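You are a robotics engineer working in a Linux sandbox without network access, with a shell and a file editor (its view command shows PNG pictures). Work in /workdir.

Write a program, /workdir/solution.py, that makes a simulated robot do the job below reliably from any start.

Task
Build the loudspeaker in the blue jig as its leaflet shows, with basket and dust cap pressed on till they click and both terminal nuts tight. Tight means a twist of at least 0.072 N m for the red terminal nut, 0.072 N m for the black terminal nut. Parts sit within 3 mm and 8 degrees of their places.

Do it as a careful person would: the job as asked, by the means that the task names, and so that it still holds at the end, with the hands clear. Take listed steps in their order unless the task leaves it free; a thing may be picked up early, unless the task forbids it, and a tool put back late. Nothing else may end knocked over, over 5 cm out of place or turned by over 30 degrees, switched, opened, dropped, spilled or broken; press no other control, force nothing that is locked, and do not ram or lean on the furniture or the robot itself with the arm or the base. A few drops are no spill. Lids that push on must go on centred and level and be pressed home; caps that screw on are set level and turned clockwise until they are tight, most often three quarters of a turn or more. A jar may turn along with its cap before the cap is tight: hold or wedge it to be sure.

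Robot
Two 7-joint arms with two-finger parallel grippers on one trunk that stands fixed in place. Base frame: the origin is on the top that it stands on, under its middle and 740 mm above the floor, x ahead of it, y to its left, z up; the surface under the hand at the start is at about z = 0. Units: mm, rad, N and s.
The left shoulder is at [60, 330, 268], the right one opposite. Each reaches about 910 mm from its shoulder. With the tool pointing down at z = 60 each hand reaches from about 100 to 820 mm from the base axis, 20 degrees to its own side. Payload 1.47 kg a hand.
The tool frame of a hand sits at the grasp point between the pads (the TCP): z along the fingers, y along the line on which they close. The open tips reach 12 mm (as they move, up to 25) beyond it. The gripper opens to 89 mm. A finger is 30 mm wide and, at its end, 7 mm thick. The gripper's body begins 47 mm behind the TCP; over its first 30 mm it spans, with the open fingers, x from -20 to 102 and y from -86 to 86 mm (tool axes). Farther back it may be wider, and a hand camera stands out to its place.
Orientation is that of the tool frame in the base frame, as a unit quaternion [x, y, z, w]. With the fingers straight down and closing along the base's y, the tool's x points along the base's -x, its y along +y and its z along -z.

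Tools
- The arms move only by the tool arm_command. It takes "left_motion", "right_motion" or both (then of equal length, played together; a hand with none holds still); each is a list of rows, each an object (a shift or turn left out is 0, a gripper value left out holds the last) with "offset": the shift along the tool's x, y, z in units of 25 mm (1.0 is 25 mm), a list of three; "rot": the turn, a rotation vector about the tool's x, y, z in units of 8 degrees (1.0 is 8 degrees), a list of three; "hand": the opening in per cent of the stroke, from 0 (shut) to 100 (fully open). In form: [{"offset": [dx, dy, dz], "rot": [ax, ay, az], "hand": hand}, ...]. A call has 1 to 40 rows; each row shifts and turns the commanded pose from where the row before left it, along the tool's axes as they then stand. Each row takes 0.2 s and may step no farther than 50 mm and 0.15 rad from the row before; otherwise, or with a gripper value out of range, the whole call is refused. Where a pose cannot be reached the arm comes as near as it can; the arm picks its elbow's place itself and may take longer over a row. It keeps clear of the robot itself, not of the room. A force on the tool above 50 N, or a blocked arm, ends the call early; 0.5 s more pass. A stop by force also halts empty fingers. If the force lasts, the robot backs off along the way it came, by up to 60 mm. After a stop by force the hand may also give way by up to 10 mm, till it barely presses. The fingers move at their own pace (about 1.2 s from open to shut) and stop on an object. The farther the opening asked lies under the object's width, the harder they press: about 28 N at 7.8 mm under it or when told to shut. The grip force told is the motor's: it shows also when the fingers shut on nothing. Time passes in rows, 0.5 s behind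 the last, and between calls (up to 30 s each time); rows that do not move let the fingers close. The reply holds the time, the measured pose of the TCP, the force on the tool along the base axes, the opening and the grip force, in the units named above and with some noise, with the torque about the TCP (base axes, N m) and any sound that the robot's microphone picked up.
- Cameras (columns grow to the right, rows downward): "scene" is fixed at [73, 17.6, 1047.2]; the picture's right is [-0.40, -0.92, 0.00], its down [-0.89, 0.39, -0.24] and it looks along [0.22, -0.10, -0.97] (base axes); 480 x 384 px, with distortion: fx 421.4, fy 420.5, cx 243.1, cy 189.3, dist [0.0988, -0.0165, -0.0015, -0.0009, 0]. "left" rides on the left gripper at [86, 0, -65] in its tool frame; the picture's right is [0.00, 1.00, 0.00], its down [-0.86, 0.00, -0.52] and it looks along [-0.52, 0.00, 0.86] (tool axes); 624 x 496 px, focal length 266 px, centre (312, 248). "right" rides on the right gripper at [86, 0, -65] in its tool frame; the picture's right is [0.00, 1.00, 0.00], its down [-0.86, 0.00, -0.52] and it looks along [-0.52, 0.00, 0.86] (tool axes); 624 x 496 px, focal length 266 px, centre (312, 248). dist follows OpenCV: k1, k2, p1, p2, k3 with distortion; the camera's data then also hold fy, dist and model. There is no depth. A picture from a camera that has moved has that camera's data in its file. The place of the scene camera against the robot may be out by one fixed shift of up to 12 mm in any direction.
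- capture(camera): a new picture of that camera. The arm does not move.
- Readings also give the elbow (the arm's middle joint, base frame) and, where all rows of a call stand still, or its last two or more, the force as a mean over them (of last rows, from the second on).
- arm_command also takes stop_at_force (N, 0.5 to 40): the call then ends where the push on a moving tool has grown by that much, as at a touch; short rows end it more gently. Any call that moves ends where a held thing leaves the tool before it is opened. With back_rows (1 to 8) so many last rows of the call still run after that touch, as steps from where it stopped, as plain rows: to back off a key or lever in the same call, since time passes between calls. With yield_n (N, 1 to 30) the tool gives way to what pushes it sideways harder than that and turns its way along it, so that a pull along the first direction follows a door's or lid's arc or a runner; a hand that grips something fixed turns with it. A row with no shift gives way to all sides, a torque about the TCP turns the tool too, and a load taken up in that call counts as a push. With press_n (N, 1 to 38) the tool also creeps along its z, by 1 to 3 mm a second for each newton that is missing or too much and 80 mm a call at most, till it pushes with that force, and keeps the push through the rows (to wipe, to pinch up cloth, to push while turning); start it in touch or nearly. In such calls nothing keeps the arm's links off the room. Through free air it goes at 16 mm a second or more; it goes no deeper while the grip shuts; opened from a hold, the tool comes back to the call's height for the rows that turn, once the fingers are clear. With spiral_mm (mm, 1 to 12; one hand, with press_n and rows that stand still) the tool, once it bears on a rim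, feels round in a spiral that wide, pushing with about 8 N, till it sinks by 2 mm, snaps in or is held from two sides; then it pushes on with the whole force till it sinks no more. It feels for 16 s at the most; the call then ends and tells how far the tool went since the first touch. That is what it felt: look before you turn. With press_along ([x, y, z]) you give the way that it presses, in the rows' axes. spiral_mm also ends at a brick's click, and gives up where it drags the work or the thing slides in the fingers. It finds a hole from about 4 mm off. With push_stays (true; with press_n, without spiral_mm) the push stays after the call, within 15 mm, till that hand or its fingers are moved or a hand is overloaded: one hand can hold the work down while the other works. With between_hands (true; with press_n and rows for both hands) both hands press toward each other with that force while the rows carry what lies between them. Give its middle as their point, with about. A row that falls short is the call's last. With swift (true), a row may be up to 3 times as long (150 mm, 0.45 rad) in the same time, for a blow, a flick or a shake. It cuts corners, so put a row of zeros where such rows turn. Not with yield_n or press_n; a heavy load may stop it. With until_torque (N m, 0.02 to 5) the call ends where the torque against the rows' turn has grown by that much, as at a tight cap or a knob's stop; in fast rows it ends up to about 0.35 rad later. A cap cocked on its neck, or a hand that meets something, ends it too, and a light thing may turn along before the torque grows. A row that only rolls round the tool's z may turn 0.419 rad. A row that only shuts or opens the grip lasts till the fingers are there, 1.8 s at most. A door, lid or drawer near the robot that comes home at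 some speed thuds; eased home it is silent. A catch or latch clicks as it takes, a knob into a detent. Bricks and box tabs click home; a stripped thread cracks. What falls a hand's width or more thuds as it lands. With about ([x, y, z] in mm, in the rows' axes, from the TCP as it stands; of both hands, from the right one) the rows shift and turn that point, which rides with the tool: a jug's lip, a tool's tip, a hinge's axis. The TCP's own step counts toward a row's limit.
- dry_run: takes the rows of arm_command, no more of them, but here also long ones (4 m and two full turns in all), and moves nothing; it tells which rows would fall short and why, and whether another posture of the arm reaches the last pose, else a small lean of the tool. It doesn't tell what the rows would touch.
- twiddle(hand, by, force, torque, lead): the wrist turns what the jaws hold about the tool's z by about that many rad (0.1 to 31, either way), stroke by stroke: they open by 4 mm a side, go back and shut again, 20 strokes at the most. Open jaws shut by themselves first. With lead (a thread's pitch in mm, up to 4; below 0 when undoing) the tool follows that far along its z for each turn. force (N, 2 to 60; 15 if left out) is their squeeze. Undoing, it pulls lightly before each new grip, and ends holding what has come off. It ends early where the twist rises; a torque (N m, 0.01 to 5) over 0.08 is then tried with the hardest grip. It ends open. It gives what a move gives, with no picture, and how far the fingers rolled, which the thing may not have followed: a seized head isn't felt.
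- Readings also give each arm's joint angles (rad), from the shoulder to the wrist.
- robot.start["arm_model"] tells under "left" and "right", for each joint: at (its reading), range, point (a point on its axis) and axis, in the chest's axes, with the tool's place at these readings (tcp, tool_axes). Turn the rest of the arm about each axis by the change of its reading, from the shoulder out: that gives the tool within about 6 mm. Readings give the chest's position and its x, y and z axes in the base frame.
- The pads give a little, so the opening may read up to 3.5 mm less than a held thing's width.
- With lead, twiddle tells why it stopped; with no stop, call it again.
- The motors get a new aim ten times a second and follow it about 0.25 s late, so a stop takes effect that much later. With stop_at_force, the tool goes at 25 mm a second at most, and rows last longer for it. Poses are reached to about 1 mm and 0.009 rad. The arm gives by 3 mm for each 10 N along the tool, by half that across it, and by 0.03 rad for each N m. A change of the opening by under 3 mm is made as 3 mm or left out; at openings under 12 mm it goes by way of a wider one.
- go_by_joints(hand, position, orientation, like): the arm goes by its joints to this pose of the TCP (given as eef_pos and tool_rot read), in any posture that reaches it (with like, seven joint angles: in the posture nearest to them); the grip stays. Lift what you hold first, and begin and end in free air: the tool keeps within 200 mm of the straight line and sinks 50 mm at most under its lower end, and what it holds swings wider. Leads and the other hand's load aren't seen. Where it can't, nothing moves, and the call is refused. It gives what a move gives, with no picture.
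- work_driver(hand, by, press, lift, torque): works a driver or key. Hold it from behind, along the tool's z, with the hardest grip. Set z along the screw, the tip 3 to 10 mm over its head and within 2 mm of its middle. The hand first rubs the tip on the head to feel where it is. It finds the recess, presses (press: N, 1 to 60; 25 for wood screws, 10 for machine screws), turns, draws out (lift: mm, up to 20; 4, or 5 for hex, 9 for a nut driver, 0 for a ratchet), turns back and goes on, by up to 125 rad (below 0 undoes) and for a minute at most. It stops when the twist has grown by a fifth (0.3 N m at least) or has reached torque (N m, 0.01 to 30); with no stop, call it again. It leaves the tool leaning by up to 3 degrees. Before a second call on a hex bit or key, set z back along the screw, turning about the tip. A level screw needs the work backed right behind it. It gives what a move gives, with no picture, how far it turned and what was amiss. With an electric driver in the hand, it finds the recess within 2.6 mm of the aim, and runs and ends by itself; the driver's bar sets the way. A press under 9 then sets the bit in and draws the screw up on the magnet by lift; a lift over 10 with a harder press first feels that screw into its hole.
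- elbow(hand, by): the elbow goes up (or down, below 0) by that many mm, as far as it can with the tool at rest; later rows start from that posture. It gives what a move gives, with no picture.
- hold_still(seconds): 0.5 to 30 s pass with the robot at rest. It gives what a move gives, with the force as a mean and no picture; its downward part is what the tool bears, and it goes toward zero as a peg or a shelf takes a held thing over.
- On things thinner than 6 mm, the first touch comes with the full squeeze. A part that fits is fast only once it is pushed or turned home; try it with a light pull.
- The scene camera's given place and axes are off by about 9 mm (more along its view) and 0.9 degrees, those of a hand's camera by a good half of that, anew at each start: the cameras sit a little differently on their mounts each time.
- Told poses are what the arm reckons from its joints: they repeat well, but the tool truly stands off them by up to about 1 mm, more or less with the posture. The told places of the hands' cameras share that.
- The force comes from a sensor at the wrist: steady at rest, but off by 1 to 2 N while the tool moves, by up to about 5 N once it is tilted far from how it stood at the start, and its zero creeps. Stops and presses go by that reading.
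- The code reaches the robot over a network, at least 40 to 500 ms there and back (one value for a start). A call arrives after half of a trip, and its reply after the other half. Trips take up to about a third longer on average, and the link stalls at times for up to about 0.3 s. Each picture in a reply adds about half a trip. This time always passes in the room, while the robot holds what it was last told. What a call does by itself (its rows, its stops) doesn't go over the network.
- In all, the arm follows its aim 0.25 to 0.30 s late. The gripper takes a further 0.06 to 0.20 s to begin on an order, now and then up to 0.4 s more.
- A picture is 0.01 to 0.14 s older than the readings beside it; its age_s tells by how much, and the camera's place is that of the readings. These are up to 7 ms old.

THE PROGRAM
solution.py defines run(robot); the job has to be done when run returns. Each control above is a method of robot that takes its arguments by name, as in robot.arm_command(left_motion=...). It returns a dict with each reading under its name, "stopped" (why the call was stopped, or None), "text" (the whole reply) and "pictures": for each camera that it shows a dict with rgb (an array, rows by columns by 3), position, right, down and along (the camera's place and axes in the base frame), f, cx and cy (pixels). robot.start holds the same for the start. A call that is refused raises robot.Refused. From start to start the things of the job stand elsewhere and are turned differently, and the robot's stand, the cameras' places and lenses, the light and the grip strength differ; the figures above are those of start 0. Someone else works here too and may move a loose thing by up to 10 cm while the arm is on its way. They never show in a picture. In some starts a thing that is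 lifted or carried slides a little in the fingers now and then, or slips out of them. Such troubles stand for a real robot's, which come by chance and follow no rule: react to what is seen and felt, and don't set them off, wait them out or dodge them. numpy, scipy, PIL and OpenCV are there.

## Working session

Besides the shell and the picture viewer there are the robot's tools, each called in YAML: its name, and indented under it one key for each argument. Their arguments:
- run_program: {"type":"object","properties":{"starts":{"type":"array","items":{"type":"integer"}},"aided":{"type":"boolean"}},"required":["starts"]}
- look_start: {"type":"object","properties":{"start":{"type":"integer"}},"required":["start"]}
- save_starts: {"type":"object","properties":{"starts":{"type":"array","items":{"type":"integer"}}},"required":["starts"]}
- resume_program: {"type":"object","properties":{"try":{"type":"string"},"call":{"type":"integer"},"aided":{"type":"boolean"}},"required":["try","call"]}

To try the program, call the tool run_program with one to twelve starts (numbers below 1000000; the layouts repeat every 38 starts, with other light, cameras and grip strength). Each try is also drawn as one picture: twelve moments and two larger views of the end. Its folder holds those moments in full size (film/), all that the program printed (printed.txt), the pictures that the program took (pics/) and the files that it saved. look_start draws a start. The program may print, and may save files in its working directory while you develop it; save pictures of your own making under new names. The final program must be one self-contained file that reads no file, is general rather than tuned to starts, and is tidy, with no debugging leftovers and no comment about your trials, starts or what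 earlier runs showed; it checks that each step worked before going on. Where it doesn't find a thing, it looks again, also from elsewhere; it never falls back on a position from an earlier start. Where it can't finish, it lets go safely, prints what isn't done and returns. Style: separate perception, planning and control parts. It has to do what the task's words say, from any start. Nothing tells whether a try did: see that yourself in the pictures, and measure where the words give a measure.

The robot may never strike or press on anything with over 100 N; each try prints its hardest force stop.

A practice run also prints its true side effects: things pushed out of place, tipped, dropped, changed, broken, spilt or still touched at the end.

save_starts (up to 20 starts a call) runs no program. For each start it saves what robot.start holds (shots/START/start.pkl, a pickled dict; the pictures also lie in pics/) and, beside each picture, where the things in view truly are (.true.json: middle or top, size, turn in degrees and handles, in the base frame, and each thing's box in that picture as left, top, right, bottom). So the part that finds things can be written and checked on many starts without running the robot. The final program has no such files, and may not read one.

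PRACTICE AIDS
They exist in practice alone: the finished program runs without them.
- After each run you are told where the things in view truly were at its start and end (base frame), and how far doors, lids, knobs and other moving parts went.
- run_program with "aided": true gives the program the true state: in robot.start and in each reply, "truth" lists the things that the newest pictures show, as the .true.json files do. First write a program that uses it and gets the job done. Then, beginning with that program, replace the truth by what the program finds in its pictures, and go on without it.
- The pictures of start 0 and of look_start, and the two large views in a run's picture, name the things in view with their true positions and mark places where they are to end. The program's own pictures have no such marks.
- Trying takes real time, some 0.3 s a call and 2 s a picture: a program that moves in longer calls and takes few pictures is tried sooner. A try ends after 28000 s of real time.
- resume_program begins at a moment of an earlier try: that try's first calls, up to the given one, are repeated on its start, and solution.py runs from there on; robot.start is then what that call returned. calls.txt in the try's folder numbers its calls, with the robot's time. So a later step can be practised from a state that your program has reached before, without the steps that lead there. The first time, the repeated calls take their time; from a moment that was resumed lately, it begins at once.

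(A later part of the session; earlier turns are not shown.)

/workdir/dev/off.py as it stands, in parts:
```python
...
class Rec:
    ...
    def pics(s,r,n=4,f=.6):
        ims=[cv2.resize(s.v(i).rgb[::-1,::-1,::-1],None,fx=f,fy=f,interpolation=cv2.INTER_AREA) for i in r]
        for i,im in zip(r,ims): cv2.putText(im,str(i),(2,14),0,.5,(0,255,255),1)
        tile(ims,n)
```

```bash
cd /workdir && cat src/e_scene.py src/f_planning.py src/g_grasps.py
```

```text
STOCK = [POLE_PLATE, COPPER_RING, MAGNET, TOP_PLATE, BASKET, *COLLARS.values(), *NUTS.values(), SPIDER, CONE,
         DUST_CAP, *[GASKET] * 4, CONE_STAND]
TALL = (CONE, BASKET, JIG)
GOOD_MATCH = 0.55


class Scene:
    """What is known of the room and of the things in it."""

    TABLE_BACK, KIT_WIDTH = -50.0, 800.0

    def __init__(self):
        self.wall, self.jig, self.leaflet = -1500.0, None, None
        self.loose, self.built = [], []

    @property
    def front(self):
        """The x of the wall ahead, which the leaflet stands against."""
        return self.leaflet.place[0] + 205 if self.leaflet else 630.0

    def area(self, middle=None, reach=0.0):
        """Two corners of the table that the kit lies on, or of the part of it round a place."""
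        corners = np.array([[self.TABLE_BACK, self.wall], [self.front, self.wall + self.KIT_WIDTH]])
        if middle is None:
            return corners
        return np.clip([middle[:2] - reach, middle[:2] + reach], corners[0], corners[1] + [0, 100])

    def furniture(self):
        """What the arm must keep off. Until the leaflet is found, that is wherever it might stand."""
        if self.leaflet:
            pose, half = self.leaflet.pose, 214
        else:
            pose, half = shift(self.jig.place[0] + 130 if self.jig else 400), 1500
        return [Box('wall', (-1000, -2000, -100), (2000, self.wall, 2000)),
                Box('wall', (self.front, -2000, -100), (2000, 2000, 2000)),
                Box('paper', (-3, -half, -200), (328, half, 5), pose @ turn(y=-54)), *LEFT_ARM_PARKED, *MAST]

    def in_sight(self, sight, points):
        """Whether neither the fingers, nor the room, nor the robot's base hide some points."""
        seen = sight.shows(points, 2)
        for block in self.furniture() + [RIGHT_COLUMN, RIGHT_FOOT]:
            seen[seen] = ~block.hides(sight.eye, points[seen], 0)
        return seen

    def things(self):
        return [thing for thing in [self.jig, *self.built, *self.loose] if thing]

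    def around(self, thing):
        """The other things that may hide some of a thing."""
        return [other for other in self.things() if other is not thing
                and apart(other.pose, thing.pose) < other.shape.radius + thing.shape.radius + 2 * other.shape.height]

    def missing(self):
        return list(Counter(STOCK) - Counter(thing.shape for thing in self.built + self.loose))

    def forget_moved(self, views):
        """Forgets the loose things that some new views no longer show in their places."""
        for thing in list(self.loose):
            others = self.around(thing)
            near = [view for view in best_views(thing, views, self, others, 2) if length(view.eye - thing.middle) < 360]
            if near and paint_match(thing, near, others) < 0.5 and examine(thing, near, self, others)[1] < 0.4:
                self.loose.remove(thing)

    def discover(self, views, area):
        """Looks in some views for the things that are missing; first for those that may hide others."""
        for tall in (True, False):
            shapes = [shape for shape in self.missing() if (shape in TALL) == tall]
            if not shapes:
                continue
            chart = Chart(views, self, *area, [thing for thing in self.things() if thing.shape in (CONE, BASKET)])
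            matches = []
            for shape in shapes:
                for thing in cone_candidates(chart, self) if shape is CONE else chart.candidates(shape, 5 + 5 * (shape is GASKET)):
                    hiders = [other for other in self.around(thing) if other.shape in TALL]
                    matches.append(examine(thing, views, self, hiders, 4, *leeway(shape)))
            for thing, match in sorted(matches, key=lambda pair: -pair[1]):
                known = self.built + self.loose
                if match > GOOD_MATCH and thing.shape in self.missing() and not any(map(thing.overlaps, known)):
                    self.loose.append(thing)


def leeway(shape):
    """By how much the height and the tilt of a loose thing may differ from what is expected."""
    return (4.0, 6.0) if shape is CONE else (0.5, 0.0)


# ======================================================================================
# Planning: postures and routes that keep clear
# ======================================================================================

SAFE_HEIGHT = 88.0
JOINT_COSTS = np.array([1, 2, 1, 1, 1, 1, 0.25])


class Chain:
    """The kinematics of one arm. A posture is a row of seven joint angles."""

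    # Balls that cover the right arm, with all joints at zero: link, x, y, z from the shoulder, radius.
    BALLS = np.array([(0, 0, 0, 0, 55), (1, 0, 75, 0, 58), (1, 0, 80, 55, 52), (1, 0, 65, 115, 52),
                      (1, 0, 5, 160, 55), (2, 10, 0, 230, 52), (2, 52, 15, 293, 60), (3, 52, -68, 293, 62),
                      (3, 25, -85, 345, 48), (3, -5, -75, 400, 50), (3, -25, -10, 440, 55), (4, -25, 0, 510, 48),
                      (4, -25, -50, 570, 48), (4, -25, -50, 635, 52), (5, -25, 0, 635, 52),
                      (5, -101, 0, 640, 54), (5, -101, 0, 700, 44)], float)

    def __init__(self, start, side):
        model, chest = start['arm_model'][side], np.array(start['chest position'])
        self.axes, self.points = unit(np.array(model['axis'])), model['point'] + chest
        self.read_at = np.array(model['at'])
        self.low, self.high = np.array(model['range']).T + [[0.05], [-0.05]]
        self.twists = np.zeros((7, 4, 4))
        self.twists[:, :3, :3] = np.cross(np.eye(3), self.axes[:, None])
        self.twists[:, :3, 3] = np.cross(self.points, self.axes)
        self.tool = shift(*model['tcp'] + chest)
        self.tool[:3, :3] = Rotation.from_matrix(np.transpose(model['tool_axes'])).as_matrix()
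        self.shoulder = self.points[0]
        self.ball_links, self.ball_radii = self.BALLS[:, 0].astype(int), self.BALLS[:, 4]
        at_zero = self.links(np.zeros((1, 7)))[0]
        self.ball_centres = np.array([carry(inverse(at_zero[link]), self.shoulder + ball[1:4])
                                      for link, ball in zip(self.ball_links, self.BALLS)])

    def links(self, postures):
        """For each posture, how each link has moved from where the arm's model was read."""
        angles = (postures - self.read_at)[..., None, None]
        links = np.eye(4) + np.sin(angles) * self.twists + (1 - np.cos(angles)) * (self.twists @ self.twists)
        for joint in range(1, 7):
            links[:, joint] = links[:, joint - 1] @ links[:, joint]
        return links

    def tools(self, postures):
        return self.links(postures)[:, 6] @ self.tool

    def balls(self, postures):
        links = self.links(postures)[:, self.ball_links]
        return np.einsum('nbij,bj->nbi', links[..., :3, :3], self.ball_centres) + links[..., :3, 3]

    def postures(self, poses, swivel=0.0):
        """The posture for each pose of the tool, with the elbow leaning left by an angle; and which are reached."""
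        x, y = (poses[:, :2, 3] - 250 * poses[:, :2, 2] - self.shoulder[:2]).T
        postures = np.tile([0.0, 0.0, 0.0, 2.0, 0.0, 1.0, 0.0], (len(poses), 1))
        postures[:, 0] = np.arctan2(y, x) * self.axes[0, 2]
        rolled = np.swapaxes(self.tools(postures), 1, 2)[:, :3, :3] @ poses[:, :3, :3]
        postures[:, 6] = np.arctan2(rolled[:, 1, 0], rolled[:, 0, 0]) * self.axes[0, 2]
        for lean in np.radians([0] * 8 + [swivel] * 18):
            links = self.links(postures)
            tools, turns = links[:, 6] @ self.tool, links[..., :3, :3]
            axes, points = (np.einsum('njab,jb->nja', turns, vectors) for vectors in (self.axes, self.points))
            errors = np.c_[(poses - tools)[:, :3, 3] / 300,
                           Rotation.from_matrix(poses[:, :3, :3] @ np.swapaxes(tools[:, :3, :3], 1, 2)).as_rotvec(),
                           -np.sin(lean) - axes[:, 3, 2]]
            levers = tools[:, None, :3, 3] - points - links[..., :3, 3]
            leaning = np.cross(axes, axes[:, 3:4])[..., 2:] * (np.arange(7) < 3)[:, None]
            slopes = np.concatenate([np.cross(axes, levers) / 300, axes, leaning], -1)
            steps = np.linalg.solve(slopes @ np.swapaxes(slopes, 1, 2) + 1e-3 * np.eye(7), slopes @ errors[..., None])
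            postures += steps[..., 0] / np.maximum(np.abs(steps).max(1) / 0.3, 1)
        postures = np.radians(wrap(np.degrees(postures)))
        return postures, (np.abs(errors) < 3e-3).all(1) & ((postures > self.low) & (postures < self.high)).all(1)


class Hand:
    """The room that the hand takes up at some opening, with what it holds (a thing in the tool frame)."""

    def __init__(self, opening, load=None):
        self.opening, self.boxes = opening, hand_boxes(opening)
        self.bulk = np.vstack([box.skin(100.0) for box in self.boxes[4:]])
        self.skin = np.vstack([box.skin(16.0) for box in self.boxes])
        if load:
            self.boxes.append(Box('', *load.shape.bounds, load.pose))
            self.skin = np.vstack([self.skin, load.skin()[::9]])

    def lowest(self, pose):
        return carry(pose, self.skin)[:, 2].min()


class Planner:
    """Tells how clear of the scene the arm is, and finds its routes."""

    SWIVELS = (0, 15, 30, 45, 60, -20)
    LINK_MARGIN = 10.0
    TRAVEL_MARGIN = 18.0
    LONGEST_SWING = 0.9

    def __init__(self, chain, scene):
        self.chain, self.scene = chain, scene

    def link_clearance(self, postures):
        """For each posture, by how much the arm's links keep their distance from the room and from each other."""
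        balls, radii, links = self.chain.balls(postures), self.chain.ball_radii, self.chain.ball_links
        outer = [(block.distance(balls) - radii).min(1) - self.LINK_MARGIN for block in self.scene.furniture()]
        wrist, upper = links >= 4, links <= 1
        inner = length(balls[:, wrist, None] - balls[:, None, upper]) - 0.9 * np.add.outer(radii[wrist], radii[upper])
        touching = (inner < 0).any((1, 2)) | (RIGHT_COLUMN.distance(balls[:, wrist]) < radii[wrist]).any(1)
        return np.where(touching, -1.0, np.min(outer, 0))

    def postures(self, paths):
        """For each short path of tool poses: its postures, with the elbow as upright as is safe; and if there are any."""
        paths = np.asarray(paths)
        chosen, gaps = np.zeros(paths.shape[:2] + (7,)), np.zeros(len(paths))
        for swivel in self.SWIVELS:
            open_ = np.flatnonzero(gaps < 20)
            if len(open_):
                postures, reached = self.chain.postures(paths[open_].reshape(-1, 4, 4), swivel)
                gap = (self.link_clearance(postures) * reached).reshape(len(open_), -1).min(1)
                better = gap > gaps[open_]
                chosen[open_[better]], gaps[open_[better]] = postures.reshape(len(open_), -1, 7)[better], gap[better]
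        return chosen, gaps > 0

    def room_clearance(self, postures, hand):
        """For each posture, the hand's distance to the room and to the robot itself."""
        tools, upper = self.chain.tools(postures), self.chain.ball_links == 1
        skin, bulk = (points @ np.swapaxes(tools[:, :3, :3], 1, 2) + tools[:, None, :3, 3]
                      for points in (hand.skin, hand.bulk))
        gaps = [bulk[..., 2], RIGHT_FOOT.distance(skin), RIGHT_COLUMN.distance(skin) - SELF_MARGIN,
                (length(bulk[:, :, None] - self.chain.balls(postures)[:, None, upper]) - 50).min(2),
                *(block.distance(skin) for block in self.scene.furniture())]
        return np.min([gap.min(1) for gap in gaps], 0)

    def thing_clearance(self, tools, hand, ignored=()):
        """The least distance of the hand, in any of some poses, to the things on the table."""
        least = 100.0
        for thing in self.scene.things():
            for tool in tools if thing not in ignored else ():
                back, size = inverse(tool), np.hypot(thing.shape.radius, thing.shape.height / 2)
                middle = carry(back, thing.middle)
                if length(middle) < size + 200:
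                    boxes = [box for box in hand.boxes if box.distance(middle) - size < min(least, 25)]
                    skin = carry(back @ thing.pose, thing.shape.skin) if boxes else None
                    least = min([least] + [box.distance(skin).min() for box in boxes])
        return least

    def clearance(self, postures, hand, ignored=()):
        return min(self.room_clearance(postures, hand).min(),
                   self.thing_clearance(self.chain.tools(postures), hand, ignored))

    def route(self, start, goal, hand):
        """The postures to pass on a clear way from one posture to another, or None."""
        stops = [start, goal]
        for end in self.chain.tools(np.array(stops)):
            inward = (self.chain.shoulder + [290, 70, 0] - end[:3, 3]) * [1, 1, 0]
            postures, found = self.postures([[shift(*share * inward + rise * UP) @ end]
                                             for share in (0, 0.3, 1) for rise in (35, 90, 170)])
            stops += list(postures[found, 0])
        stops = np.array(stops)
        margins = np.full(len(stops), self.TRAVEL_MARGIN)
        margins[:2] = np.minimum(margins[:2], [self.clearance(stops[[end]], hand) - 1.5 for end in (0, 1)])
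        slack = min(self.link_clearance(stops[:1])[0] - 3, -2)
        places = self.chain.tools(stops)[:, :3, 3]
        costs = length(places[:, None] - places) + 60 * length(stops[:, None] - stops) + 80
        passed = set()
        while True:
            before, path = dijkstra(costs, indices=0, return_predecessors=True)[1], [1]
            if before[1] < 0:
                return None
            while path[0] != 0:
                path.insert(0, before[path[0]])
            legs = list(zip(path, path[1:]))
            for a, b in [leg for leg in legs if leg not in passed]:
                swept = np.linspace(stops[a], stops[b], int(costs[a, b] / 14))
                if self.link_clearance(swept).min() < slack or self.clearance(swept, hand) < margins[[a, b]].min():
                    costs[a, b] = 0
                    break
                passed.add((a, b))
            else:
                return [posture for a, b in legs for posture in self.swings(stops[a], stops[b])]

    def swings(self, start, end):
        return np.linspace(start, end, int(np.abs(end - start)[:6].max() / self.LONGEST_SWING) + 2)[1:]


def survey_poses(planner, camera, area, views, count, start):
    """Poses from which the camera adds most to what some views show of an area, in a handy order."""
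    scene, (low, high) = planner.scene, area
    spots = grid(spaced(low[0], high[0], 25), spaced(low[1], high[1], 25), [5])
    places = grid(spaced(max(low[0] - 90, 40), high[0] + 60, 90), spaced(low[1] - 60, high[1] - 40, 90), [190, 300])
    poses = np.array([tool_pose(place, yaw) for place in places for yaw in range(15, 360, 60)])
    postures, found = planner.postures(poses[:, None])
    found[found] = planner.room_clearance(postures[found, 0], Hand(FULL_OPENING)) > 25
    poses, postures = poses[found], postures[found, 0]

    def rays_from(sight):
        """The lines of sight to the spots, and how well each spot is seen."""
        nearness = np.clip(2.6 - length(spots - sight.eye) / 240, 0, 1)
        return unit(spots - sight.eye), scene.in_sight(sight, spots) * nearness

    rays, quality = map(np.array, zip(*[rays_from(Sight(pose, camera, FULL_OPENING)) for pose in poses]))
    wanted, sights, chosen = np.ones(len(spots)), list(views), []
    for _ in range(count):
        for known_rays, known in map(rays_from, sights):
            wanted *= 1 - 0.7 * known
            quality *= 1 - known * np.clip(0.95 - length(rays - known_rays) / 0.5, 0, 1)
        chosen.append((quality @ wanted).argmax())
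        sights = [Sight(poses[chosen[-1]], camera, FULL_OPENING)]
    while chosen:
        nearest = chosen.pop(length((postures[chosen] - start) * JOINT_COSTS).argmin())
        start = postures[nearest]
        yield poses[nearest]


def viewpoints(planner, camera, thing, hand, eyes, start):
    """Yields poses for a close look at a thing, from another side than some eyes have."""
    poses = []
    for yaw, pitch, distance in grid(range(0, 360, 30), (0, -20, 20), (175, 215, 290)):
        pose = tool_pose((0, 0, 0), yaw, pitch)
        poses.append(shift(*thing.middle - carry(pose @ camera.mount, distance * unit(np.array([0, -0.1, 1])))) @ pose)
    poses = np.array(poses)
    postures, found = planner.postures(poses[:, None])
    lines = (poses @ camera.mount)[:, :3, 3] - thing.middle
    costs = length(lines) / 60 + length((postures[:, 0] - start) * JOINT_COSTS) + 4 * length(poses[:, :2, 2])
    for eye in eyes:
        costs += 12 * np.maximum(0.7 - length(unit(lines) - unit(eye - thing.middle)), 0)
    points, others = thing.skin()[::len(thing.shape.skin) // 16], planner.scene.around(thing)
    for index in [index for index in np.argsort(costs) if found[index]]:
        sight = Sight(poses[index], camera, hand.opening)
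        if (hand.lowest(poses[index]) > SAFE_HEIGHT - 10 and planner.scene.in_sight(sight, points).mean() > 0.7
                and (thing not in planner.scene.loose or unhidden(sight, points, others).mean() > 0.6)
                and planner.clearance(postures[index], hand) > 12):
            yield poses[index]


# ======================================================================================
# Planning: the steps of the leaflet, grasps and places
# ======================================================================================

ALL_ROUND = [turn(z=yaw) for yaw in range(0, 360, 15)]
EITHER_WAY = [turn(z=90), turn(z=-90)]


@dataclass
class Grip:
    """How a part is held: its width there, how high the fingertips stand on it, and where along it."""
    width: float
    height: float
    lowest: float = 1.0
    spots: list = field(default_factory=lambda: ALL_ROUND)
    offset: float = 0.0

    def tool(self, spot, pitch):
        """The tool's pose in the part's frame. A leaning hand takes the part with the pads' lower corners."""
        height, along = self.height, self.offset
        if pitch:
            slope = np.tan(np.radians(abs(pitch)))
            inward = max(1.3 / slope, 3.0)
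            height, along = self.lowest + inward * slope, np.sign(pitch) * (15 - inward)
        return spot @ tool_pose((0, 0, height), 0, pitch) @ shift(-along, 0, -tip_reach(self.width))


GRIPS = {
    POLE_PLATE: Grip(18, 9, 8.5),
    COPPER_RING: Grip(26, 1),
    MAGNET: Grip(58, 2.5),
    TOP_PLATE: Grip(54, 2.8),
    BASKET: Grip(18.5, 30, 30, [turn(z=side) @ shift(54.8) @ way for side in (90, -90, 0) for way in EITHER_WAY]),
    **{shape: Grip(15, 1.5, offset=5) for shape in COLLARS.values()},
    **{shape: Grip(21, 5, 2) for shape in NUTS.values()},
    SPIDER: Grip(27.6, 3, 3),
    CONE: Grip(21, 38, 36.5),
    DUST_CAP: Grip(30, 1),
    GASKET: Grip(11.5, 3.7, 1, [shift(-1.1) @ way for way in EITHER_WAY]),
}


@dataclass
class Step:
    """A part goes to a seat in the frame of its base. It starts so far above the seat, straight over it."""
    shape: Shape
    base: Shape
    seat: np.ndarray
    above: float


STEPS = [
    Step(POLE_PLATE, JIG, shift(z=6), 12),
    Step(COPPER_RING, POLE_PLATE, shift(z=7), 23),
    Step(MAGNET, POLE_PLATE, shift(z=4), 25),
    Step(TOP_PLATE, MAGNET, shift(z=10), 15),
    Step(BASKET, TOP_PLATE, shift(z=7), 22),
    *(Step(COLLARS[paint], BASKET, shift(*STUDS[paint], 38), 27) for paint in ('black', 'red')),
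    *(Step(NUTS[paint], BASKET, shift(*STUDS[paint], 46), 19) for paint in ('red', 'black')),
    Step(SPIDER, BASKET, shift(z=11), 12),
    Step(CONE, SPIDER, shift(z=-16), 32),
    Step(DUST_CAP, CONE, shift(z=40), 14),
    *(Step(GASKET, BASKET, turn(z=side) @ shift(GASKET_RADIUS, 0, 40.5), 12) for side in (180, 90, 0, 270)),
]


@dataclass
class Approach:
    """A straight way in, from a pose in free air to the pose where the fingers shut or open."""
    hover: np.ndarray
    pose: np.ndarray
    posture: np.ndarray
    opening: float
    merit: float
    pitch: float = 0.0


def hover_over(pose, hand, along, least):
    """The pose from which the hand comes straight in along some line, clear of whatever lies on the table."""
    return shift(*along * max(least, (SAFE_HEIGHT - hand.lowest(pose)) / max(along[2], 0.8))) @ pose


def approaches(planner, paths, openings, start, ignored=(), least=2.0):
    """Those of some straight paths that are clear at one of some openings, the best first."""
    found, hands = [], [Hand(opening) for opening in openings]
    for (hover, pose), postures, reached in zip(paths, *planner.postures(paths)):
        tools = [shift(*share * (hover - pose)[:3, 3]) @ pose for share in (0, 0.12, 0.3, 0.5, 0.75)]
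        for hand in hands if reached else ():
            room = planner.room_clearance(postures, hand).min() - 3
            gap = min(room, planner.thing_clearance(tools, hand, ignored)) if room > least else room
            if gap > least:
                cramped = np.minimum(postures - planner.chain.low, planner.chain.high - postures).min() < 0.1
                merit = (4 * np.log(min(gap, 20) - least + 1) + hand.opening / 2 - 4 * cramped
                         - length((postures[0] - start) * JOINT_COSTS))
                found.append(Approach(hover, pose, postures[0], hand.opening, merit))
                break
    return sorted(found, key=lambda approach: -approach.merit)


def grasps(planner, thing, start, ignored=()):
    """Yields the ways to take a thing: first square to it, then with the hand leaning more and more."""
    grip = GRIPS[thing.shape]
    hand = Hand(grip.width)
    for lean in (0, 10, 18, 26, 34, 42):
        poses = [thing.pose @ grip.tool(spot, pitch) for spot in grip.spots for pitch in {lean, -lean}]
        paths = [(hover_over(pose, hand, -pose[:3, 2], 40), pose) for pose in poses if pose[2, 2] < -0.6]
        for grasp in approaches(planner, paths, (grip.width + 13, grip.width + 7), start, [thing, *ignored]):
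            grasp.pitch = lean
            yield grasp


def placings(planner, load, seats, start, least=0.3):
    """The ways to bring a held part to one of some seats."""
    width = GRIPS[load.shape].width
    hand = Hand(width, load)
    poses = [seat @ inverse(load.pose) for seat in seats]
    paths = [(hover_over(pose, hand, UP, 35), pose) for pose in poses]
    return approaches(planner, paths, (width + 7, width + 4), start, least=least)


def free_spots(scene, shape, near):
    """Places on the table where a part may lie within easy reach, the best first."""
    low, high = scene.area()
    spots = grid(np.arange(low[0] + 80, high[0], 12), np.arange(low[1] + 90, high[1] - 40 - shape.radius, 12), [3])
    reach = length(spots[:, :2] - RIGHT_COLUMN.at)
    spots = spots[(reach > 265) & (reach < 620)]
    taken = cKDTree(np.vstack([thing.skin()[::5, :2] for thing in scene.things()]))
    gaps = [taken.query(spots[:, :2])[0], length(spots - scene.jig.place) - 85]
    gaps += [block.distance(spots) - 25 for block in scene.furniture()]
    gaps += [length((spots - thing.middle)[:, :2]) - 90 for thing in scene.loose if thing.shape in TALL]
    gaps = np.min(gaps, 0) - shape.radius
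    merits = np.minimum(gaps, 40 if shape in TALL else 25) - length(spots - near) / 40
    chosen = []
    for spot in spots[np.argsort(-merits)][gaps[np.argsort(-merits)] > 3]:
        if all(length(spot - other) > 40 for other in chosen):
            chosen.append(spot)
            yield spot * [1, 1, 0]
```

```bash
cd /workdir && cat src/h_arm.py src/i_task.py dev/tail.py dev/off.py
```

```text
# ======================================================================================
# Control: the arm
# ======================================================================================


class Trouble(Exception):
    """A step did not go as planned."""


class Arm:
    """One arm and its camera. Its poses are given as the camera's pictures reckon them."""

    def __init__(self, robot, side, scene):
        self.robot, self.side, self.reply = robot, side, robot.start
        self.planner = Planner(Chain(robot.start, side), scene)
        self.camera = Camera(robot.start['pictures'][side])
        self.bias, self.load = np.zeros(3), None
        self.aim = self.pose

    def reading(self, name):
        return np.array(self.reply[f'{self.side}_{name}'], float)

    @property
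    def pose(self):
        pose = shift(*self.reading('eef_pos') + self.bias)
        pose[:3, :3] = Rotation.from_quat(self.reading('tool_rot')).as_matrix()
        return pose

    @property
    def posture(self):
        return self.reading('joint angles')

    @property
    def opening(self):
        return float(self.reading('width'))

    @property
    def hand(self):
        return Hand(self.opening, self.load)

    def view_in(self, reply):
        return View(reply['pictures'][self.side], self.camera, self.opening)

    def look(self):
        """Takes a picture once the arm has come to rest."""
        self.play([{}])
        view = self.view_in(self.robot.capture(camera=self.side))
        change = (view.tool - self.pose)[:3, 3]
        self.bias, self.aim = self.bias + change, shift(*change) @ self.aim
        return view

    def play(self, rows, aim=None, **options):
        """Plays rows that lead to an aim. Gives the reason if they were stopped."""
        self.reply = self.robot.arm_command(**{f'{self.side}_motion': rows}, **options)
        if self.reply['stopped'] or 'press_n' in options:
            self.aim = self.pose
        elif aim is not None:
            self.aim = aim
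        return self.reply['stopped']

    def line(self, pose, stride=30.0, **options):
        """Goes straight to a pose. Gives the reason if it was stopped."""
        step = step_between(self.aim, pose)
        count = int(max(length(step[:3]) / stride, length(step[3:]) / 7)) + 1
        axes = [nudged(self.aim, step * row / count)[:3, :3] for row in range(count)]
        rows = [{'offset': (step[:3] @ turned / count / 25).tolist(), 'rot': (step[3:] @ turned / count / 8).tolist()}
                for turned in axes]
        return self.play(rows, pose, **options)

    def glide(self, pose, **options):
        """Goes straight to a pose, where nothing should be in the way."""
        stopped = self.line(pose, **options)
        if stopped or length((self.pose - pose)[:3, 3]) > 4:
            self.aim = self.pose
            raise Trouble(stopped or 'the hand fell short')

    def set_opening(self, opening):
        return self.play([{'hand': float(np.clip(100 * opening / FULL_OPENING, 0, 100))}])

    def swing(self, pose, posture):
        try:
            self.reply = self.robot.go_by_joints(
                hand=self.side, position=(pose[:3, 3] - self.bias).tolist(), like=posture.tolist(),
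                orientation=Rotation.from_matrix(pose[:3, :3]).as_quat().tolist())
        except self.robot.Refused as refusal:
            raise Trouble(f'a move was refused: {refusal}') from None
        self.aim = self.pose if self.reply['stopped'] else pose
        if self.reply['stopped']:
            raise Trouble(self.reply['stopped'])

    def travel(self, pose, posture=None):
        """Goes to a pose in free air, around whatever is in the way."""
        if posture is None:
            postures, found = self.planner.postures([[pose]])
            if not found[0]:
                raise Trouble('a pose is out of reach')
            posture = postures[0, 0]
        route = self.planner.route(self.posture, posture, self.hand)
        if not route:
            raise Trouble('there is no clear way for the arm')
        for stop, posture in zip([*self.planner.chain.tools(np.array(route))[:-1], pose], route):
            self.swing(stop, posture)


# ======================================================================================
# Control: the job
# ======================================================================================

TOUCH = 5.0


class Builder:
    """Builds the loudspeaker with the right hand."""

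    def __init__(self, robot):
        self.robot, self.scene = robot, Scene()
        self.arm = Arm(robot, 'right', self.scene)
        self.planner, self.camera = self.arm.planner, self.arm.camera
        self.views = []
        self.overreach = 0.0

    # ---------------------------------------------------------------------------- looking

    def look(self):
        self.views.append(self.arm.look())
        return self.views[-1]

    def look_from(self, poses, count=None):
        """Takes a picture from each pose that the arm gets to, or from the first few."""
        views = []
        for pose in poses:
            try:
                self.arm.travel(pose)
            except Trouble:
                continue
            views.append(self.look())
            if len(views) == count:
                break
        return views

    def survey(self, area, count):
        self.arm.set_opening(FULL_OPENING)
        return self.look_from(survey_poses(self.planner, self.camera, area, self.views, count, self.arm.posture))

    def look_at(self, thing, eyes=()):
        poses = viewpoints(self.planner, self.camera, thing, self.arm.hand, eyes, self.arm.posture)
        return self.look_from(itertools.islice(poses, 4), 1)

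    def prepare(self):
        scene, arm = self.scene, self.arm
        left = Arm(self.robot, 'left', scene)
        parked = tool_pose((470, 480, 400), 20)
        left.swing(parked, left.planner.chain.postures(parked[None])[0][0])
        self.views.append(arm.view_in(self.robot.start))
        scene.wall = find_wall(Chart(self.views, scene, (0, -1100), (400, -400), [])) + 15
        self.find_jig()
        self.calibrate()
        scene.leaflet = find_leaflet(scene.jig, self.views, scene)[0]
        self.survey(scene.area(), 9)
        scene.wall -= 60
        scene.wall = find_wall(Chart(self.views, scene, (0, scene.wall), (400, -400), [])) + 2
        scene.leaflet = find_leaflet(scene.jig, self.views, scene)[0]
        scene.discover(self.views, scene.area())
        upright = [thing for thing in scene.things() if thing.shape not in (CONE, CONE_STAND, GASKET)]
        calibrate(self.camera, upright, self.views, (3, 2, 1.5))
        self.feel_table()

    def find_jig(self):
        scene = self.scene
        area = np.array([[100, scene.wall + 150], [560, scene.wall + 600]])
        for _ in range(4):
            self.survey(area, 2)
            bare = Scene()
            matches = [examine(thing, [view], bare, (), 8) for view in self.views
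                       for thing in Chart([view], bare, *area, []).candidates(JIG, 2)]
            matches += [examine(Thing(JIG, thing.pose @ flat(-48, 0, 0, 180)), [view], bare, (), 8)
                        for thing, _ in matches for view in self.views]
            jig, match = max(matches, key=lambda pair: pair[1], default=(None, 0))
            if match > GOOD_MATCH:
                scene.jig = jig
                return
        raise Trouble('the jig was not found')

    def calibrate(self):
        """Looks at the jig from all round, to learn where the camera sits on the hand."""
        jig = self.scene.jig
        outward = heading(jig.place[:2] - RIGHT_COLUMN.at)
        views = self.look_from(tool_pose(carry(jig.pose, (-20, 0, height)), outward + yaw)
                               for yaw, height in ((-130, 115), (-60, 140), (10, 115), (80, 140), (150, 115)))
        calibrate(self.camera, [jig], views, (24, 20, 16, 12, 8, 5, 3, 2))
        calibrate(self.camera, [jig], self.views, (6, 4, 3, 2, 1.5))

    def feel_table(self):
        """Touches the table, to learn how far the fingertips reach as the camera reckons it."""
        spot = next(free_spots(self.scene, MAGNET, self.scene.jig.place))
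        hand = Hand(20)
        poses = [tool_pose(spot + tip_reach(20) * UP, yaw) for yaw in range(0, 360, 30)]
        paths = [(hover_over(pose, hand, UP, 0), pose) for pose in poses]
        way = approaches(self.planner, paths, [20], self.arm.posture)[0]
        self.arm.set_opening(20)
        self.arm.travel(way.hover, way.posture)
        self.arm.glide(shift(z=6) @ way.pose, stop_at_force=TOUCH)
        self.arm.line(shift(z=-5) @ way.pose, 1.0, stop_at_force=4)
        self.overreach = self.arm.pose[2, 3] - way.pose[2, 3]
        self.arm.glide(way.hover)

    def search(self, shape):
        """Finds a loose part, looking again from elsewhere while it is missing."""
        scene = self.scene
        for attempt in range(4):
            known = [thing for thing in scene.loose if thing.shape is shape]
            if known:
                return known[0]
            cones = [thing for thing in scene.loose if thing.shape is CONE]
            if attempt == 1 and cones:
                area = scene.area(cones[0].middle, 120)
                self.take(cones[0])
                self.set_aside()
                views = self.survey(area, 2)
            else:
                area = scene.area()
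                views = self.survey(area, 6)
            scene.forget_moved(views)
            scene.discover(self.views, area)
        raise Trouble(f'the {shape} was not found')

    def locate(self, thing, views):
        """Measures a loose thing in some close views. If it is gone, notes what they show instead."""
        scene = self.scene
        fitted, match = examine(thing, views, scene, scene.around(thing), 4, *leeway(thing.shape))
        print('  locate', thing.shape, step_between(thing.pose, fitted.pose).round(1), fitted.place.round(1), round(match, 2))  # DEV
        if match < GOOD_MATCH:
            scene.loose.remove(thing)
            self.views = views[-1:]
            scene.forget_moved(self.views)
            scene.discover(self.views, scene.area(thing.middle, 200))
            raise Trouble(f'the {thing.shape} is not where it was')
        thing.pose = fitted.pose

    # --------------------------------------------------------------------------- handling

    def take(self, thing, suits=None):
        """Picks up a loose thing, if it can in a way that suits. Tells whether it does."""
        arm, grip = self.arm, GRIPS[thing.shape]
        grasp, suited = self.choose_grasp(thing, suits)
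        hold = inverse(grasp.pose) @ thing.pose
        arm.set_opening(grasp.opening)
        views = self.look_at(thing, [carry(grasp.hover, self.camera.mount[:3, 3])])
        arm.travel(grasp.hover, grasp.posture)
        self.locate(thing, views + [self.look()])
        pose = thing.pose @ inverse(hold) @ shift(z=-self.overreach)
        hover = shift(*(grasp.hover - grasp.pose)[:3, 3]) @ pose
        arm.glide(pose, stop_at_force=TOUCH)
        self.scene.loose.remove(thing)
        self.views = []
        arm.set_opening(0)
        print('  grasp', thing.shape, grasp.pitch, suited, 'width', arm.opening, arm.reading('finger_force'), arm.reading('contact_force'), step_between(pose, arm.pose).round(1))  # DEV
        if abs(arm.opening - grip.width + 1) > 4.5:
            raise Trouble(f'the fingers missed the {thing.shape}')
        arm.load = Thing(thing.shape, inverse(arm.pose) @ thing.pose)
        arm.load.pose[1, 3] = hold[1, 3]
        self.check_load()  # DEV
        arm.glide(hover_over(hover, arm.hand, UP, 0), stride=15)
        return suited

    def choose_grasp(self, thing, suits):
        options = grasps(self.planner, thing, self.arm.posture)
        first = next(options, None)
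        if not first:
            raise Trouble(f'there is no way to take the {thing.shape}')
        for grasp in itertools.chain([first], options) if suits else ():
            if grasp.pitch:
                break
            if suits(Thing(thing.shape, inverse(grasp.pose) @ thing.pose)):
                return grasp, True
        return first, False

    def check_load(self):
        """Measures how the held part sits in the fingers."""
        arm = self.arm
        view = arm.look()
        held = Thing(arm.load.shape, view.tool @ arm.load.pose)
        fitted, support = refine(held, [view], (), 2, 0.3, 0)
        free, free_support = refine(held, [view], (), 2, 3, 4)
        print('  load', step_between(arm.load.pose, inverse(view.tool) @ fitted.pose).round(1), round(support, 2), step_between(arm.load.pose, inverse(view.tool) @ free.pose).round(1), round(free_support, 2))  # DEV
        NOTE('load', held, [view])  # DEV

    def release(self, way):
        arm = self.arm
        thing = Thing(arm.load.shape, arm.pose @ arm.load.pose)
        arm.set_opening(way.opening)
        arm.load = None
        arm.glide(shift(z=way.hover[2, 3] - arm.aim[2, 3]) @ arm.aim, stride=20)
        return thing

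    def set_aside(self):
        """Sets the held part down upright, where it is easy to take."""
        arm, shape = self.arm, self.arm.load.shape
        for spot in itertools.islice(free_spots(self.scene, shape, arm.pose[:3, 3]), 8):
            ways = placings(self.planner, arm.load, [shift(*spot) @ spin for spin in ALL_ROUND], arm.posture, 4)
            if ways:
                break
        else:
            raise Trouble(f'there is no room to set down the {shape}')
        arm.travel(ways[0].hover, ways[0].posture)
        self.check_load()
        arm.glide(shift(z=5) @ ways[0].pose, stop_at_force=TOUCH)
        arm.line(shift(z=-1.5) @ ways[0].pose, 1.0, stop_at_force=3)
        print('  aside', spot, step_between(ways[0].pose, arm.pose).round(1), arm.reading('contact_force'))  # DEV
        self.scene.loose.insert(0, self.release(ways[0]))
        self.scene.loose[0].pose = flat(*self.scene.loose[0].place[:2], 0, yaw_of(self.scene.loose[0].pose))

    def seat_of(self, step):
        base = next(thing for thing in self.scene.things() if thing.shape is step.base)
        yaw = yaw_of(base.pose)
        if base.shape.round:
            yaw = heading(base.place - carry(self.scene.jig.pose, (-77, 0, 0)))
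        return flat(*base.place, yaw) @ step.seat

    def fit(self, step):
        arm, seat = self.arm, self.seat_of(step)
        if step.shape in COLLARS.values():
            seat = shift(z=5) @ seat
        seats = [seat @ spin for spin in ALL_ROUND] if step.shape.round else [seat]

        def ways_for(load):
            return placings(self.planner, load, seats, arm.posture)

        if not self.take(self.search(step.shape), ways_for):
            self.set_aside()
            if not self.take(self.search(step.shape), ways_for):
                raise Trouble(f'the {step.shape} cannot be brought to its seat')
        way = ways_for(arm.load)[0]
        arm.travel(way.hover, way.posture)
        arm.glide(shift(z=step.above) @ way.pose)
        self.check_load()
        stopped = arm.line(shift(z=-2 * (step.shape not in COLLARS.values())) @ way.pose, 2.0, stop_at_force=TOUCH)
        print('  seat', step_between(way.pose, arm.pose).round(1), arm.reading('contact_force'), stopped)  # DEV
        thing = self.release(way)
        thing.pose = self.seat_of(step)
        self.scene.built.append(thing)
        views = [self.look()]
        views += self.look_at(thing, [views[0].eye])
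        fitted, support = refine(thing, views, self.scene.around(thing), 2, 2, 2)
        print('  built', step_between(thing.pose, fitted.pose).round(1), fitted.place.round(1), round(support, 2))  # DEV
        NOTE('built', fitted, views)  # DEV
        thing.pose = fitted.pose


def run(robot):
    builder = Builder(robot)
    builder.prepare()
    print('found', builder.scene.missing(), builder.overreach, builder.arm.bias)
    for step in STEPS[:5]:
        print(step.shape, builder.arm.reply['t'])
        builder.fit(step)


# ---- development wrapper
import pickle as _pk, time as _time, traceback as _tb
np.set_printoptions(suppress=True, linewidth=200)
_S=[];_N=[];_B=[]
def NOTE(tag,thing,views,others=()): _N.append((tag,thing.shape.name,thing.pose.copy(),[v.index for v in views],views[0].camera.mount.copy() if views else None,[(o.shape.name,o.pose.copy()) for o in others]))
_vi=Arm.view_in
def _view_in(self,reply):
    v=_vi(self,reply);p=dict(reply['pictures'][self.side],w=self.opening,tag='',truth=reply.get('truth'),call=self.robot.n);p['rgb']=cv2.imencode('.png',v.rgb)[1];v.index=len(_S);_S.append(p);return v
Arm.view_in=_view_in
_bi=Builder.__init__
def _init(self,robot): _bi(self,robot);_B.append(self)
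Builder.__init__=_init
def _state(b):
    T=lambda t:t and (t.shape.name,t.pose.copy());s=b.scene
    return dict(wall=s.wall,jig=T(s.jig),leaflet=T(s.leaflet),loose=[T(t) for t in s.loose],built=[T(t) for t in s.built],load=T(b.arm.load),mount=b.camera.mount,hue=b.camera.table_hue,bias=b.arm.bias,over=b.overreach,aim=b.arm.aim,q=b.arm.posture)
def restore(b,st):
    SH={s.name:s for s in STOCK+[JIG,LEAFLET]};T=lambda t:t and Thing(SH[t[0]],t[1]);s=b.scene
    s.wall,s.jig,s.leaflet,s.loose,s.built=st['wall'],T(st['jig']),T(st['leaflet']),[T(t) for t in st['loose']],[T(t) for t in st['built']]
    b.arm.load=T(st['load']);b.camera.mount=st['mount'];b.camera.table_hue=st['hue'];b.arm.bias=st['bias'];b.overreach=st['over'];b.arm.aim=st['aim']
class _Spy:
    def __init__(s,r): s.r=r;s.start=r.start;s.Refused=r.Refused;s.n=0;s.f=open('log.txt','w');s.states={}
    def __getattr__(s,name):
        def call(**k):
            if _B: s.states[s.n]=_state(_B[-1])
            a={x:(y if not x.endswith('motion') else (len(y),{p:np.round(q,3).tolist() for p,q in y[0].items()})) for x,y in k.items() if x not in('orientation',)}
            a={x:(np.round(y,2).tolist() if x in('position','like') else y) for x,y in a.items()}
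            try: r=getattr(s.r,name)(**k)
            except s.Refused as e: print('REFUSED',name,a,e,file=s.f,flush=True);print('  REFUSED',name,e);raise
            s.n+=1;extra=[l for l in r['text'].split('\n') if not re.match(r'(left_|right_|chest|t:|picture)',l)]
            print(s.n,name,a,'->',*[r.get(x) for x in('t','right_eef_pos','right_contact_force','right_torque','right_width','right_finger_force','right_joint angles')],extra,file=s.f,flush=True) if name!='capture' else print(s.n,'capture',len(_S),file=s.f)
            return r
        return call
_run=run;_print=print
def run(robot):
    global print
    spy=_Spy(robot)
    def print(*a,file=None,**k):
        if file is None:
            _print('#',*a,file=spy.f,flush=True)
            if str(a[0]).startswith('  '): return
        _print(*a,file=file,**k)
    try: (globals().get('experiment') or _run)(spy)
    finally:
        _pk.dump(dict(shots=_S,notes=_N,states=spy.states),open('rec.pkl','wb'));_print('cpu',round(_time.process_time()))
import glob,pickle,json,time,sys,os
exec(''.join(open(f).read() for f in sorted(glob.glob('/workdir/src/*.py'))))
np.set_printoptions(precision=2,suppress=True,linewidth=170)
def draw(view,thing,others=(),size=300,pad=10,label=''):
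    o=Outline.of(thing,view,others);uv=view.project(carry(thing.pose,o.points));al=view.project(thing.skin())
    lo=np.clip(al.min(0)-pad,0,[600,470]).astype(int);hi=np.clip(al.max(0)+pad,lo+16,[624,496]).astype(int)
    z=min(size/(hi-lo));im=cv2.resize(view.rgb[lo[1]:hi[1],lo[0]:hi[0],::-1],None,fx=z,fy=z,interpolation=cv2.INTER_CUBIC)
    im=(255*(im/255.)**.75).astype(np.uint8)
    for q,w in zip(uv,o.weights): cv2.circle(im,tuple(((q-lo+.5)*z).astype(int)),1 if w==1 and size>250 else 0,(0,255,0) if w==1 else (255,0,255),-1)
    im=im[::-1,::-1].copy();cv2.putText(im,label,(2,12),0,.42,(0,255,255),1);return im
def tile(ims,n,name='/workdir/v/a.jpg'):
    h=max(i.shape[0] for i in ims);w=max(i.shape[1] for i in ims)
    o=np.zeros((h*((len(ims)+n-1)//n),w*n,3),np.uint8)
    for k,i in enumerate(ims): o[k//n*h:k//n*h+i.shape[0],k%n*w:k%n*w+i.shape[1]]=i
    cv2.imwrite(name,o,[1,90])
NAMES={'pole plate':POLE_PLATE,'copper ring':COPPER_RING,'ring magnet':MAGNET,'top plate':TOP_PLATE,'speaker basket':BASKET,'red terminal collar':COLLARS['red'],'black terminal collar':COLLARS['black'],'red terminal nut':NUTS['red'],'black terminal nut':NUTS['black'],'yellow spider':SPIDER,'speaker cone':CONE,'dust cap':DUST_CAP,'gasket segment':GASKET,'cone stand':CONE_STAND,'loudspeaker leaflet':LEAFLET}
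def true_thing(t):
    sh=NAMES.get(t['name'])
    if sh is None: return None
    x,y,z=t['centre'];P=flat(x,y,t['foot_top_z'][0] if not t['tilt'] else 0,t['yaw']+90)
    P=P@shift({BASKET:13,GASKET:6,LEAFLET:-96.5}.get(sh,0));th=Thing(sh,P);th.tilt=t['tilt'];return th
def truth_of(k):
    T={}
    for c in ('scene','right','left'):
        for t in json.load(open(f'/workdir/shots/{k%38}/pics/000_{c}.true.json'))['things']: T[(t['name'],tuple(t['centre']))]=t
    return list(T.values())
def load(d):
    S=pickle.load(open(d+'/shots.pkl','rb'));cam=Camera(S[0]);V=[View(s,cam,s['w']) for s in S];T={}
    for s,v in zip(S,V):
        v.tag=s['tag']
        for t in s.get('truth') or []: T[(t['name'],tuple(t['centre']))]=t
    for t in truth_of(int(d.split('start')[-1])): T[(t['name'],tuple(t['centre']))]=t
    return V,cam,list(T.values())
DS=sorted(glob.glob('/workdir/runs/011_*'))+['/workdir/runs/010_start3','/workdir/runs/010_start25']
def loadc(d):
    V,cam,T=load(d);sc=Scene();cam.mount,jp=pickle.load(open('/workdir/dev/cal.pkl','rb'))[d];sc.jig=Thing(JIG,jp);sc.wall=jp[1,3]-360
    th=[x for x in map(true_thing,T) if x];return V,cam,th,sc
SH={s.name:s for s in STOCK+[JIG,LEAFLET]}
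class Rec:
    def __init__(s,d):
        s.d=d=sorted(glob.glob(f'/workdir/runs/{d}'))[-1];s.__dict__.update(pickle.load(open(d+'/rec.pkl','rb')));s.last=s.states[max(s.states)]
        s.cam=Camera(s.shots[0]);s.cam.mount=s.last['mount'];s.cam.table_hue=s.last['hue'];s.c={};s.k=int(d.split('start')[-1].split('_')[0])
    def v(s,i):
        if i not in s.c: p=s.shots[i];s.c[i]=View(dict(p,rgb=cv2.imdecode(p['rgb'],1)),s.cam,p['w']);s.c[i].index=i
        return s.c[i]
    def V(s,r): return [s.v(i) for i in r]
    def scene(s,n=None):
        st=s.states[n] if n is not None else s.last;T=lambda t:t and Thing(SH[t[0]],t[1]);c=Scene()
        c.wall,c.jig,c.leaflet,c.loose,c.built=st['wall'],T(st['jig']),T(st['leaflet']),[T(t) for t in st['loose']],[T(t) for t in st['built']];return c
    def planner(s,n=None): return Planner(Chain(pickle.load(open(f'/workdir/shots/{s.k%38}/start.pkl','rb')),'right'),s.scene(n))
    def show(s,sel=lambda tag,name:True,n=6,size=300,pad=14):
        tile([draw(s.v(i),Thing(SH[name],pose),[Thing(SH[a],b) for a,b in o],size,pad,f'{i} {tag} {name}') for tag,name,pose,vs,m,o in s.notes if sel(tag,name) for i in vs],n)
    def pics(s,r,n=4,f=.6):
        ims=[cv2.resize(s.v(i).rgb[::-1,::-1,::-1],None,fx=f,fy=f,interpolation=cv2.INTER_AREA) for i in r]
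        for i,im in zip(r,ims): cv2.putText(im,str(i),(2,14),0,.5,(0,255,255),1)
        tile(ims,n)
```

View /workdir/start0/pics/000_scene.png

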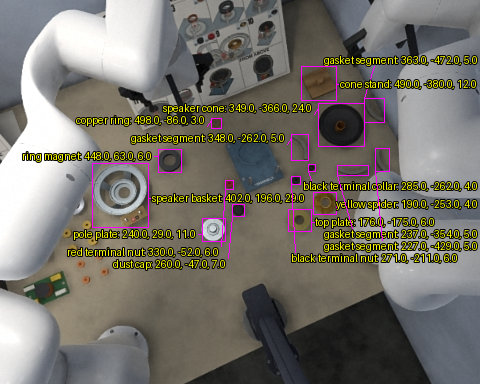

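```bash
cd /workdir && ls runs | tail -20 && ls v dev && cat dev/e7.py | head -60 && cat > /tmp/a.py <<'E'
exec(open('/workdir/dev/off.py').read())
R=Rec('012*');R.pics(range(8))
E
python /tmp/a.py
```

```text
005_start0
006_start0
007_start0
008_start0
009_start0
009_start38
009_start76
010_start0
010_start25
010_start3
011_start0
011_start14
011_start18
011_start24
011_start26
011_start33
011_start5
011_start66
011_start69
012_start18
dev:
ba.py
cal.pkl
cal0.pkl
cal0r.pkl
dims.py
e1.py
e2.py
e3.py
e4.py
e5.py
e6.py
e7.py
fake.py
meas.py
off.py
t1.py
t2.py
t3.py
t4.py
t5.py
t6.py
t7.py
t8.py
tail.py
truth.py
xlib.py

v:
a.jpg
a.png
b.jpg
sc0.jpg
sc1.jpg
sc2.jpg
import pickle,time
def run(robot):
    scene=Scene();arm=Arm(robot,'right',scene);left=Arm(robot,'left',scene);S=[dict(robot.start['pictures']['right'],tag='start',w=88.9)]
    def look(tag):
        r=robot.capture(camera='right');S.append(dict(r['pictures']['right'],tag=tag,w=arm.opening,truth=r.get('truth')));print(tag,arm.reply['t'],arm.pose[:3,3].round(),round(yaw_of(arm.pose)),arm.reading('joint angles').round(2),file=open('log.txt','a'));return arm.view_in(r)
    def blue(v):
        L=np.log(cv2.GaussianBlur(v.rgb.astype(np.float32),(0,0),1)+8)
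        xs=np.arange(0,560,4.);ys=np.arange(-1000,0,2.);P=grid(xs,ys,[0])
        seen=v.shows(P,4);P=P.reshape(len(xs),-1,3);seen=seen.reshape(P.shape[:2]);c=sample(L,v.project(P));b=c[...,2]-c[...,0]
        b-=np.percentile(b[seen&(P[...,1]>-470)],25);return P,ys,seen,b
    v=arm.view_in(robot.start);P,ys,seen,b=blue(v)
    prof=np.ma.median(np.ma.masked_array(b,~seen),0).filled(np.nan)
    scene.wall=ys[np.nancumsum(np.where(ys<-400,np.sign(prof-.17),0)).argmax()]
    p=tool_pose((300,450,400),30);q,ok=left.planner.chain.postures(p[None])
    robot.go_by_joints(hand='left',position=p[:3,3].tolist(),orientation=Rotation.from_matrix(p[:3,:3]).as_quat().tolist(),like=q[0].tolist())
    V=[v]
    for pose in itertools.islice(survey_poses(arm.planner,arm.camera,grid(np.arange(200,600,25),np.arange(150,600,25)+scene.wall,[0]),250,[]),2):
        arm.travel(pose);V.append(look('first'))
    best=(0,)
    for v in V:
        P,ys,seen,b=blue(v);m=seen&(b>.42)&(P[...,1]>scene.wall+100)&(P[...,0]<470)
        lab,n=ndimage.label(ndimage.binary_opening(m,iterations=2))
        if n:
            m=lab==np.bincount(lab.ravel())[1:].argmax()+1
            j,q=refine(Thing(JIG,flat(*P[m].mean(0)+[24,0,0])),[v],span=35);j,q=refine(j,[v],span=6);o=outlines_of(j,[v])
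            if o and q*o[0].share>best[0]: best=(q*o[0].share,j)
    scene.jig=best[1];print('wall',scene.wall,'jig',scene.jig.place.round(),round(best[0],2))
    for yaw,z in [(-120,110),(-50,140),(20,110),(90,140),(150,110)]:
        r=heading(scene.jig.place-arm.planner.chain.shoulder)
        try: arm.travel(tool_pose(scene.jig.place+[-20,0,z],r+yaw));V.append(look('cal'))
        except Trouble as e: print('cal',yaw,e)
    spots=grid(np.arange(-30,scene.jig.place[0]+330,25),np.arange(scene.wall+20,scene.left_bound,25),[0])
    for pose in itertools.islice(survey_poses(arm.planner,arm.camera,spots,190,V),14):
        try: arm.travel(pose);V.append(look('survey'))
        except Trouble as e: print('survey',pose[:3,3],e)
    print('t',arm.reply['t'],time.process_time())
    pickle.dump(S,open('shots.pkl','wb'))
```

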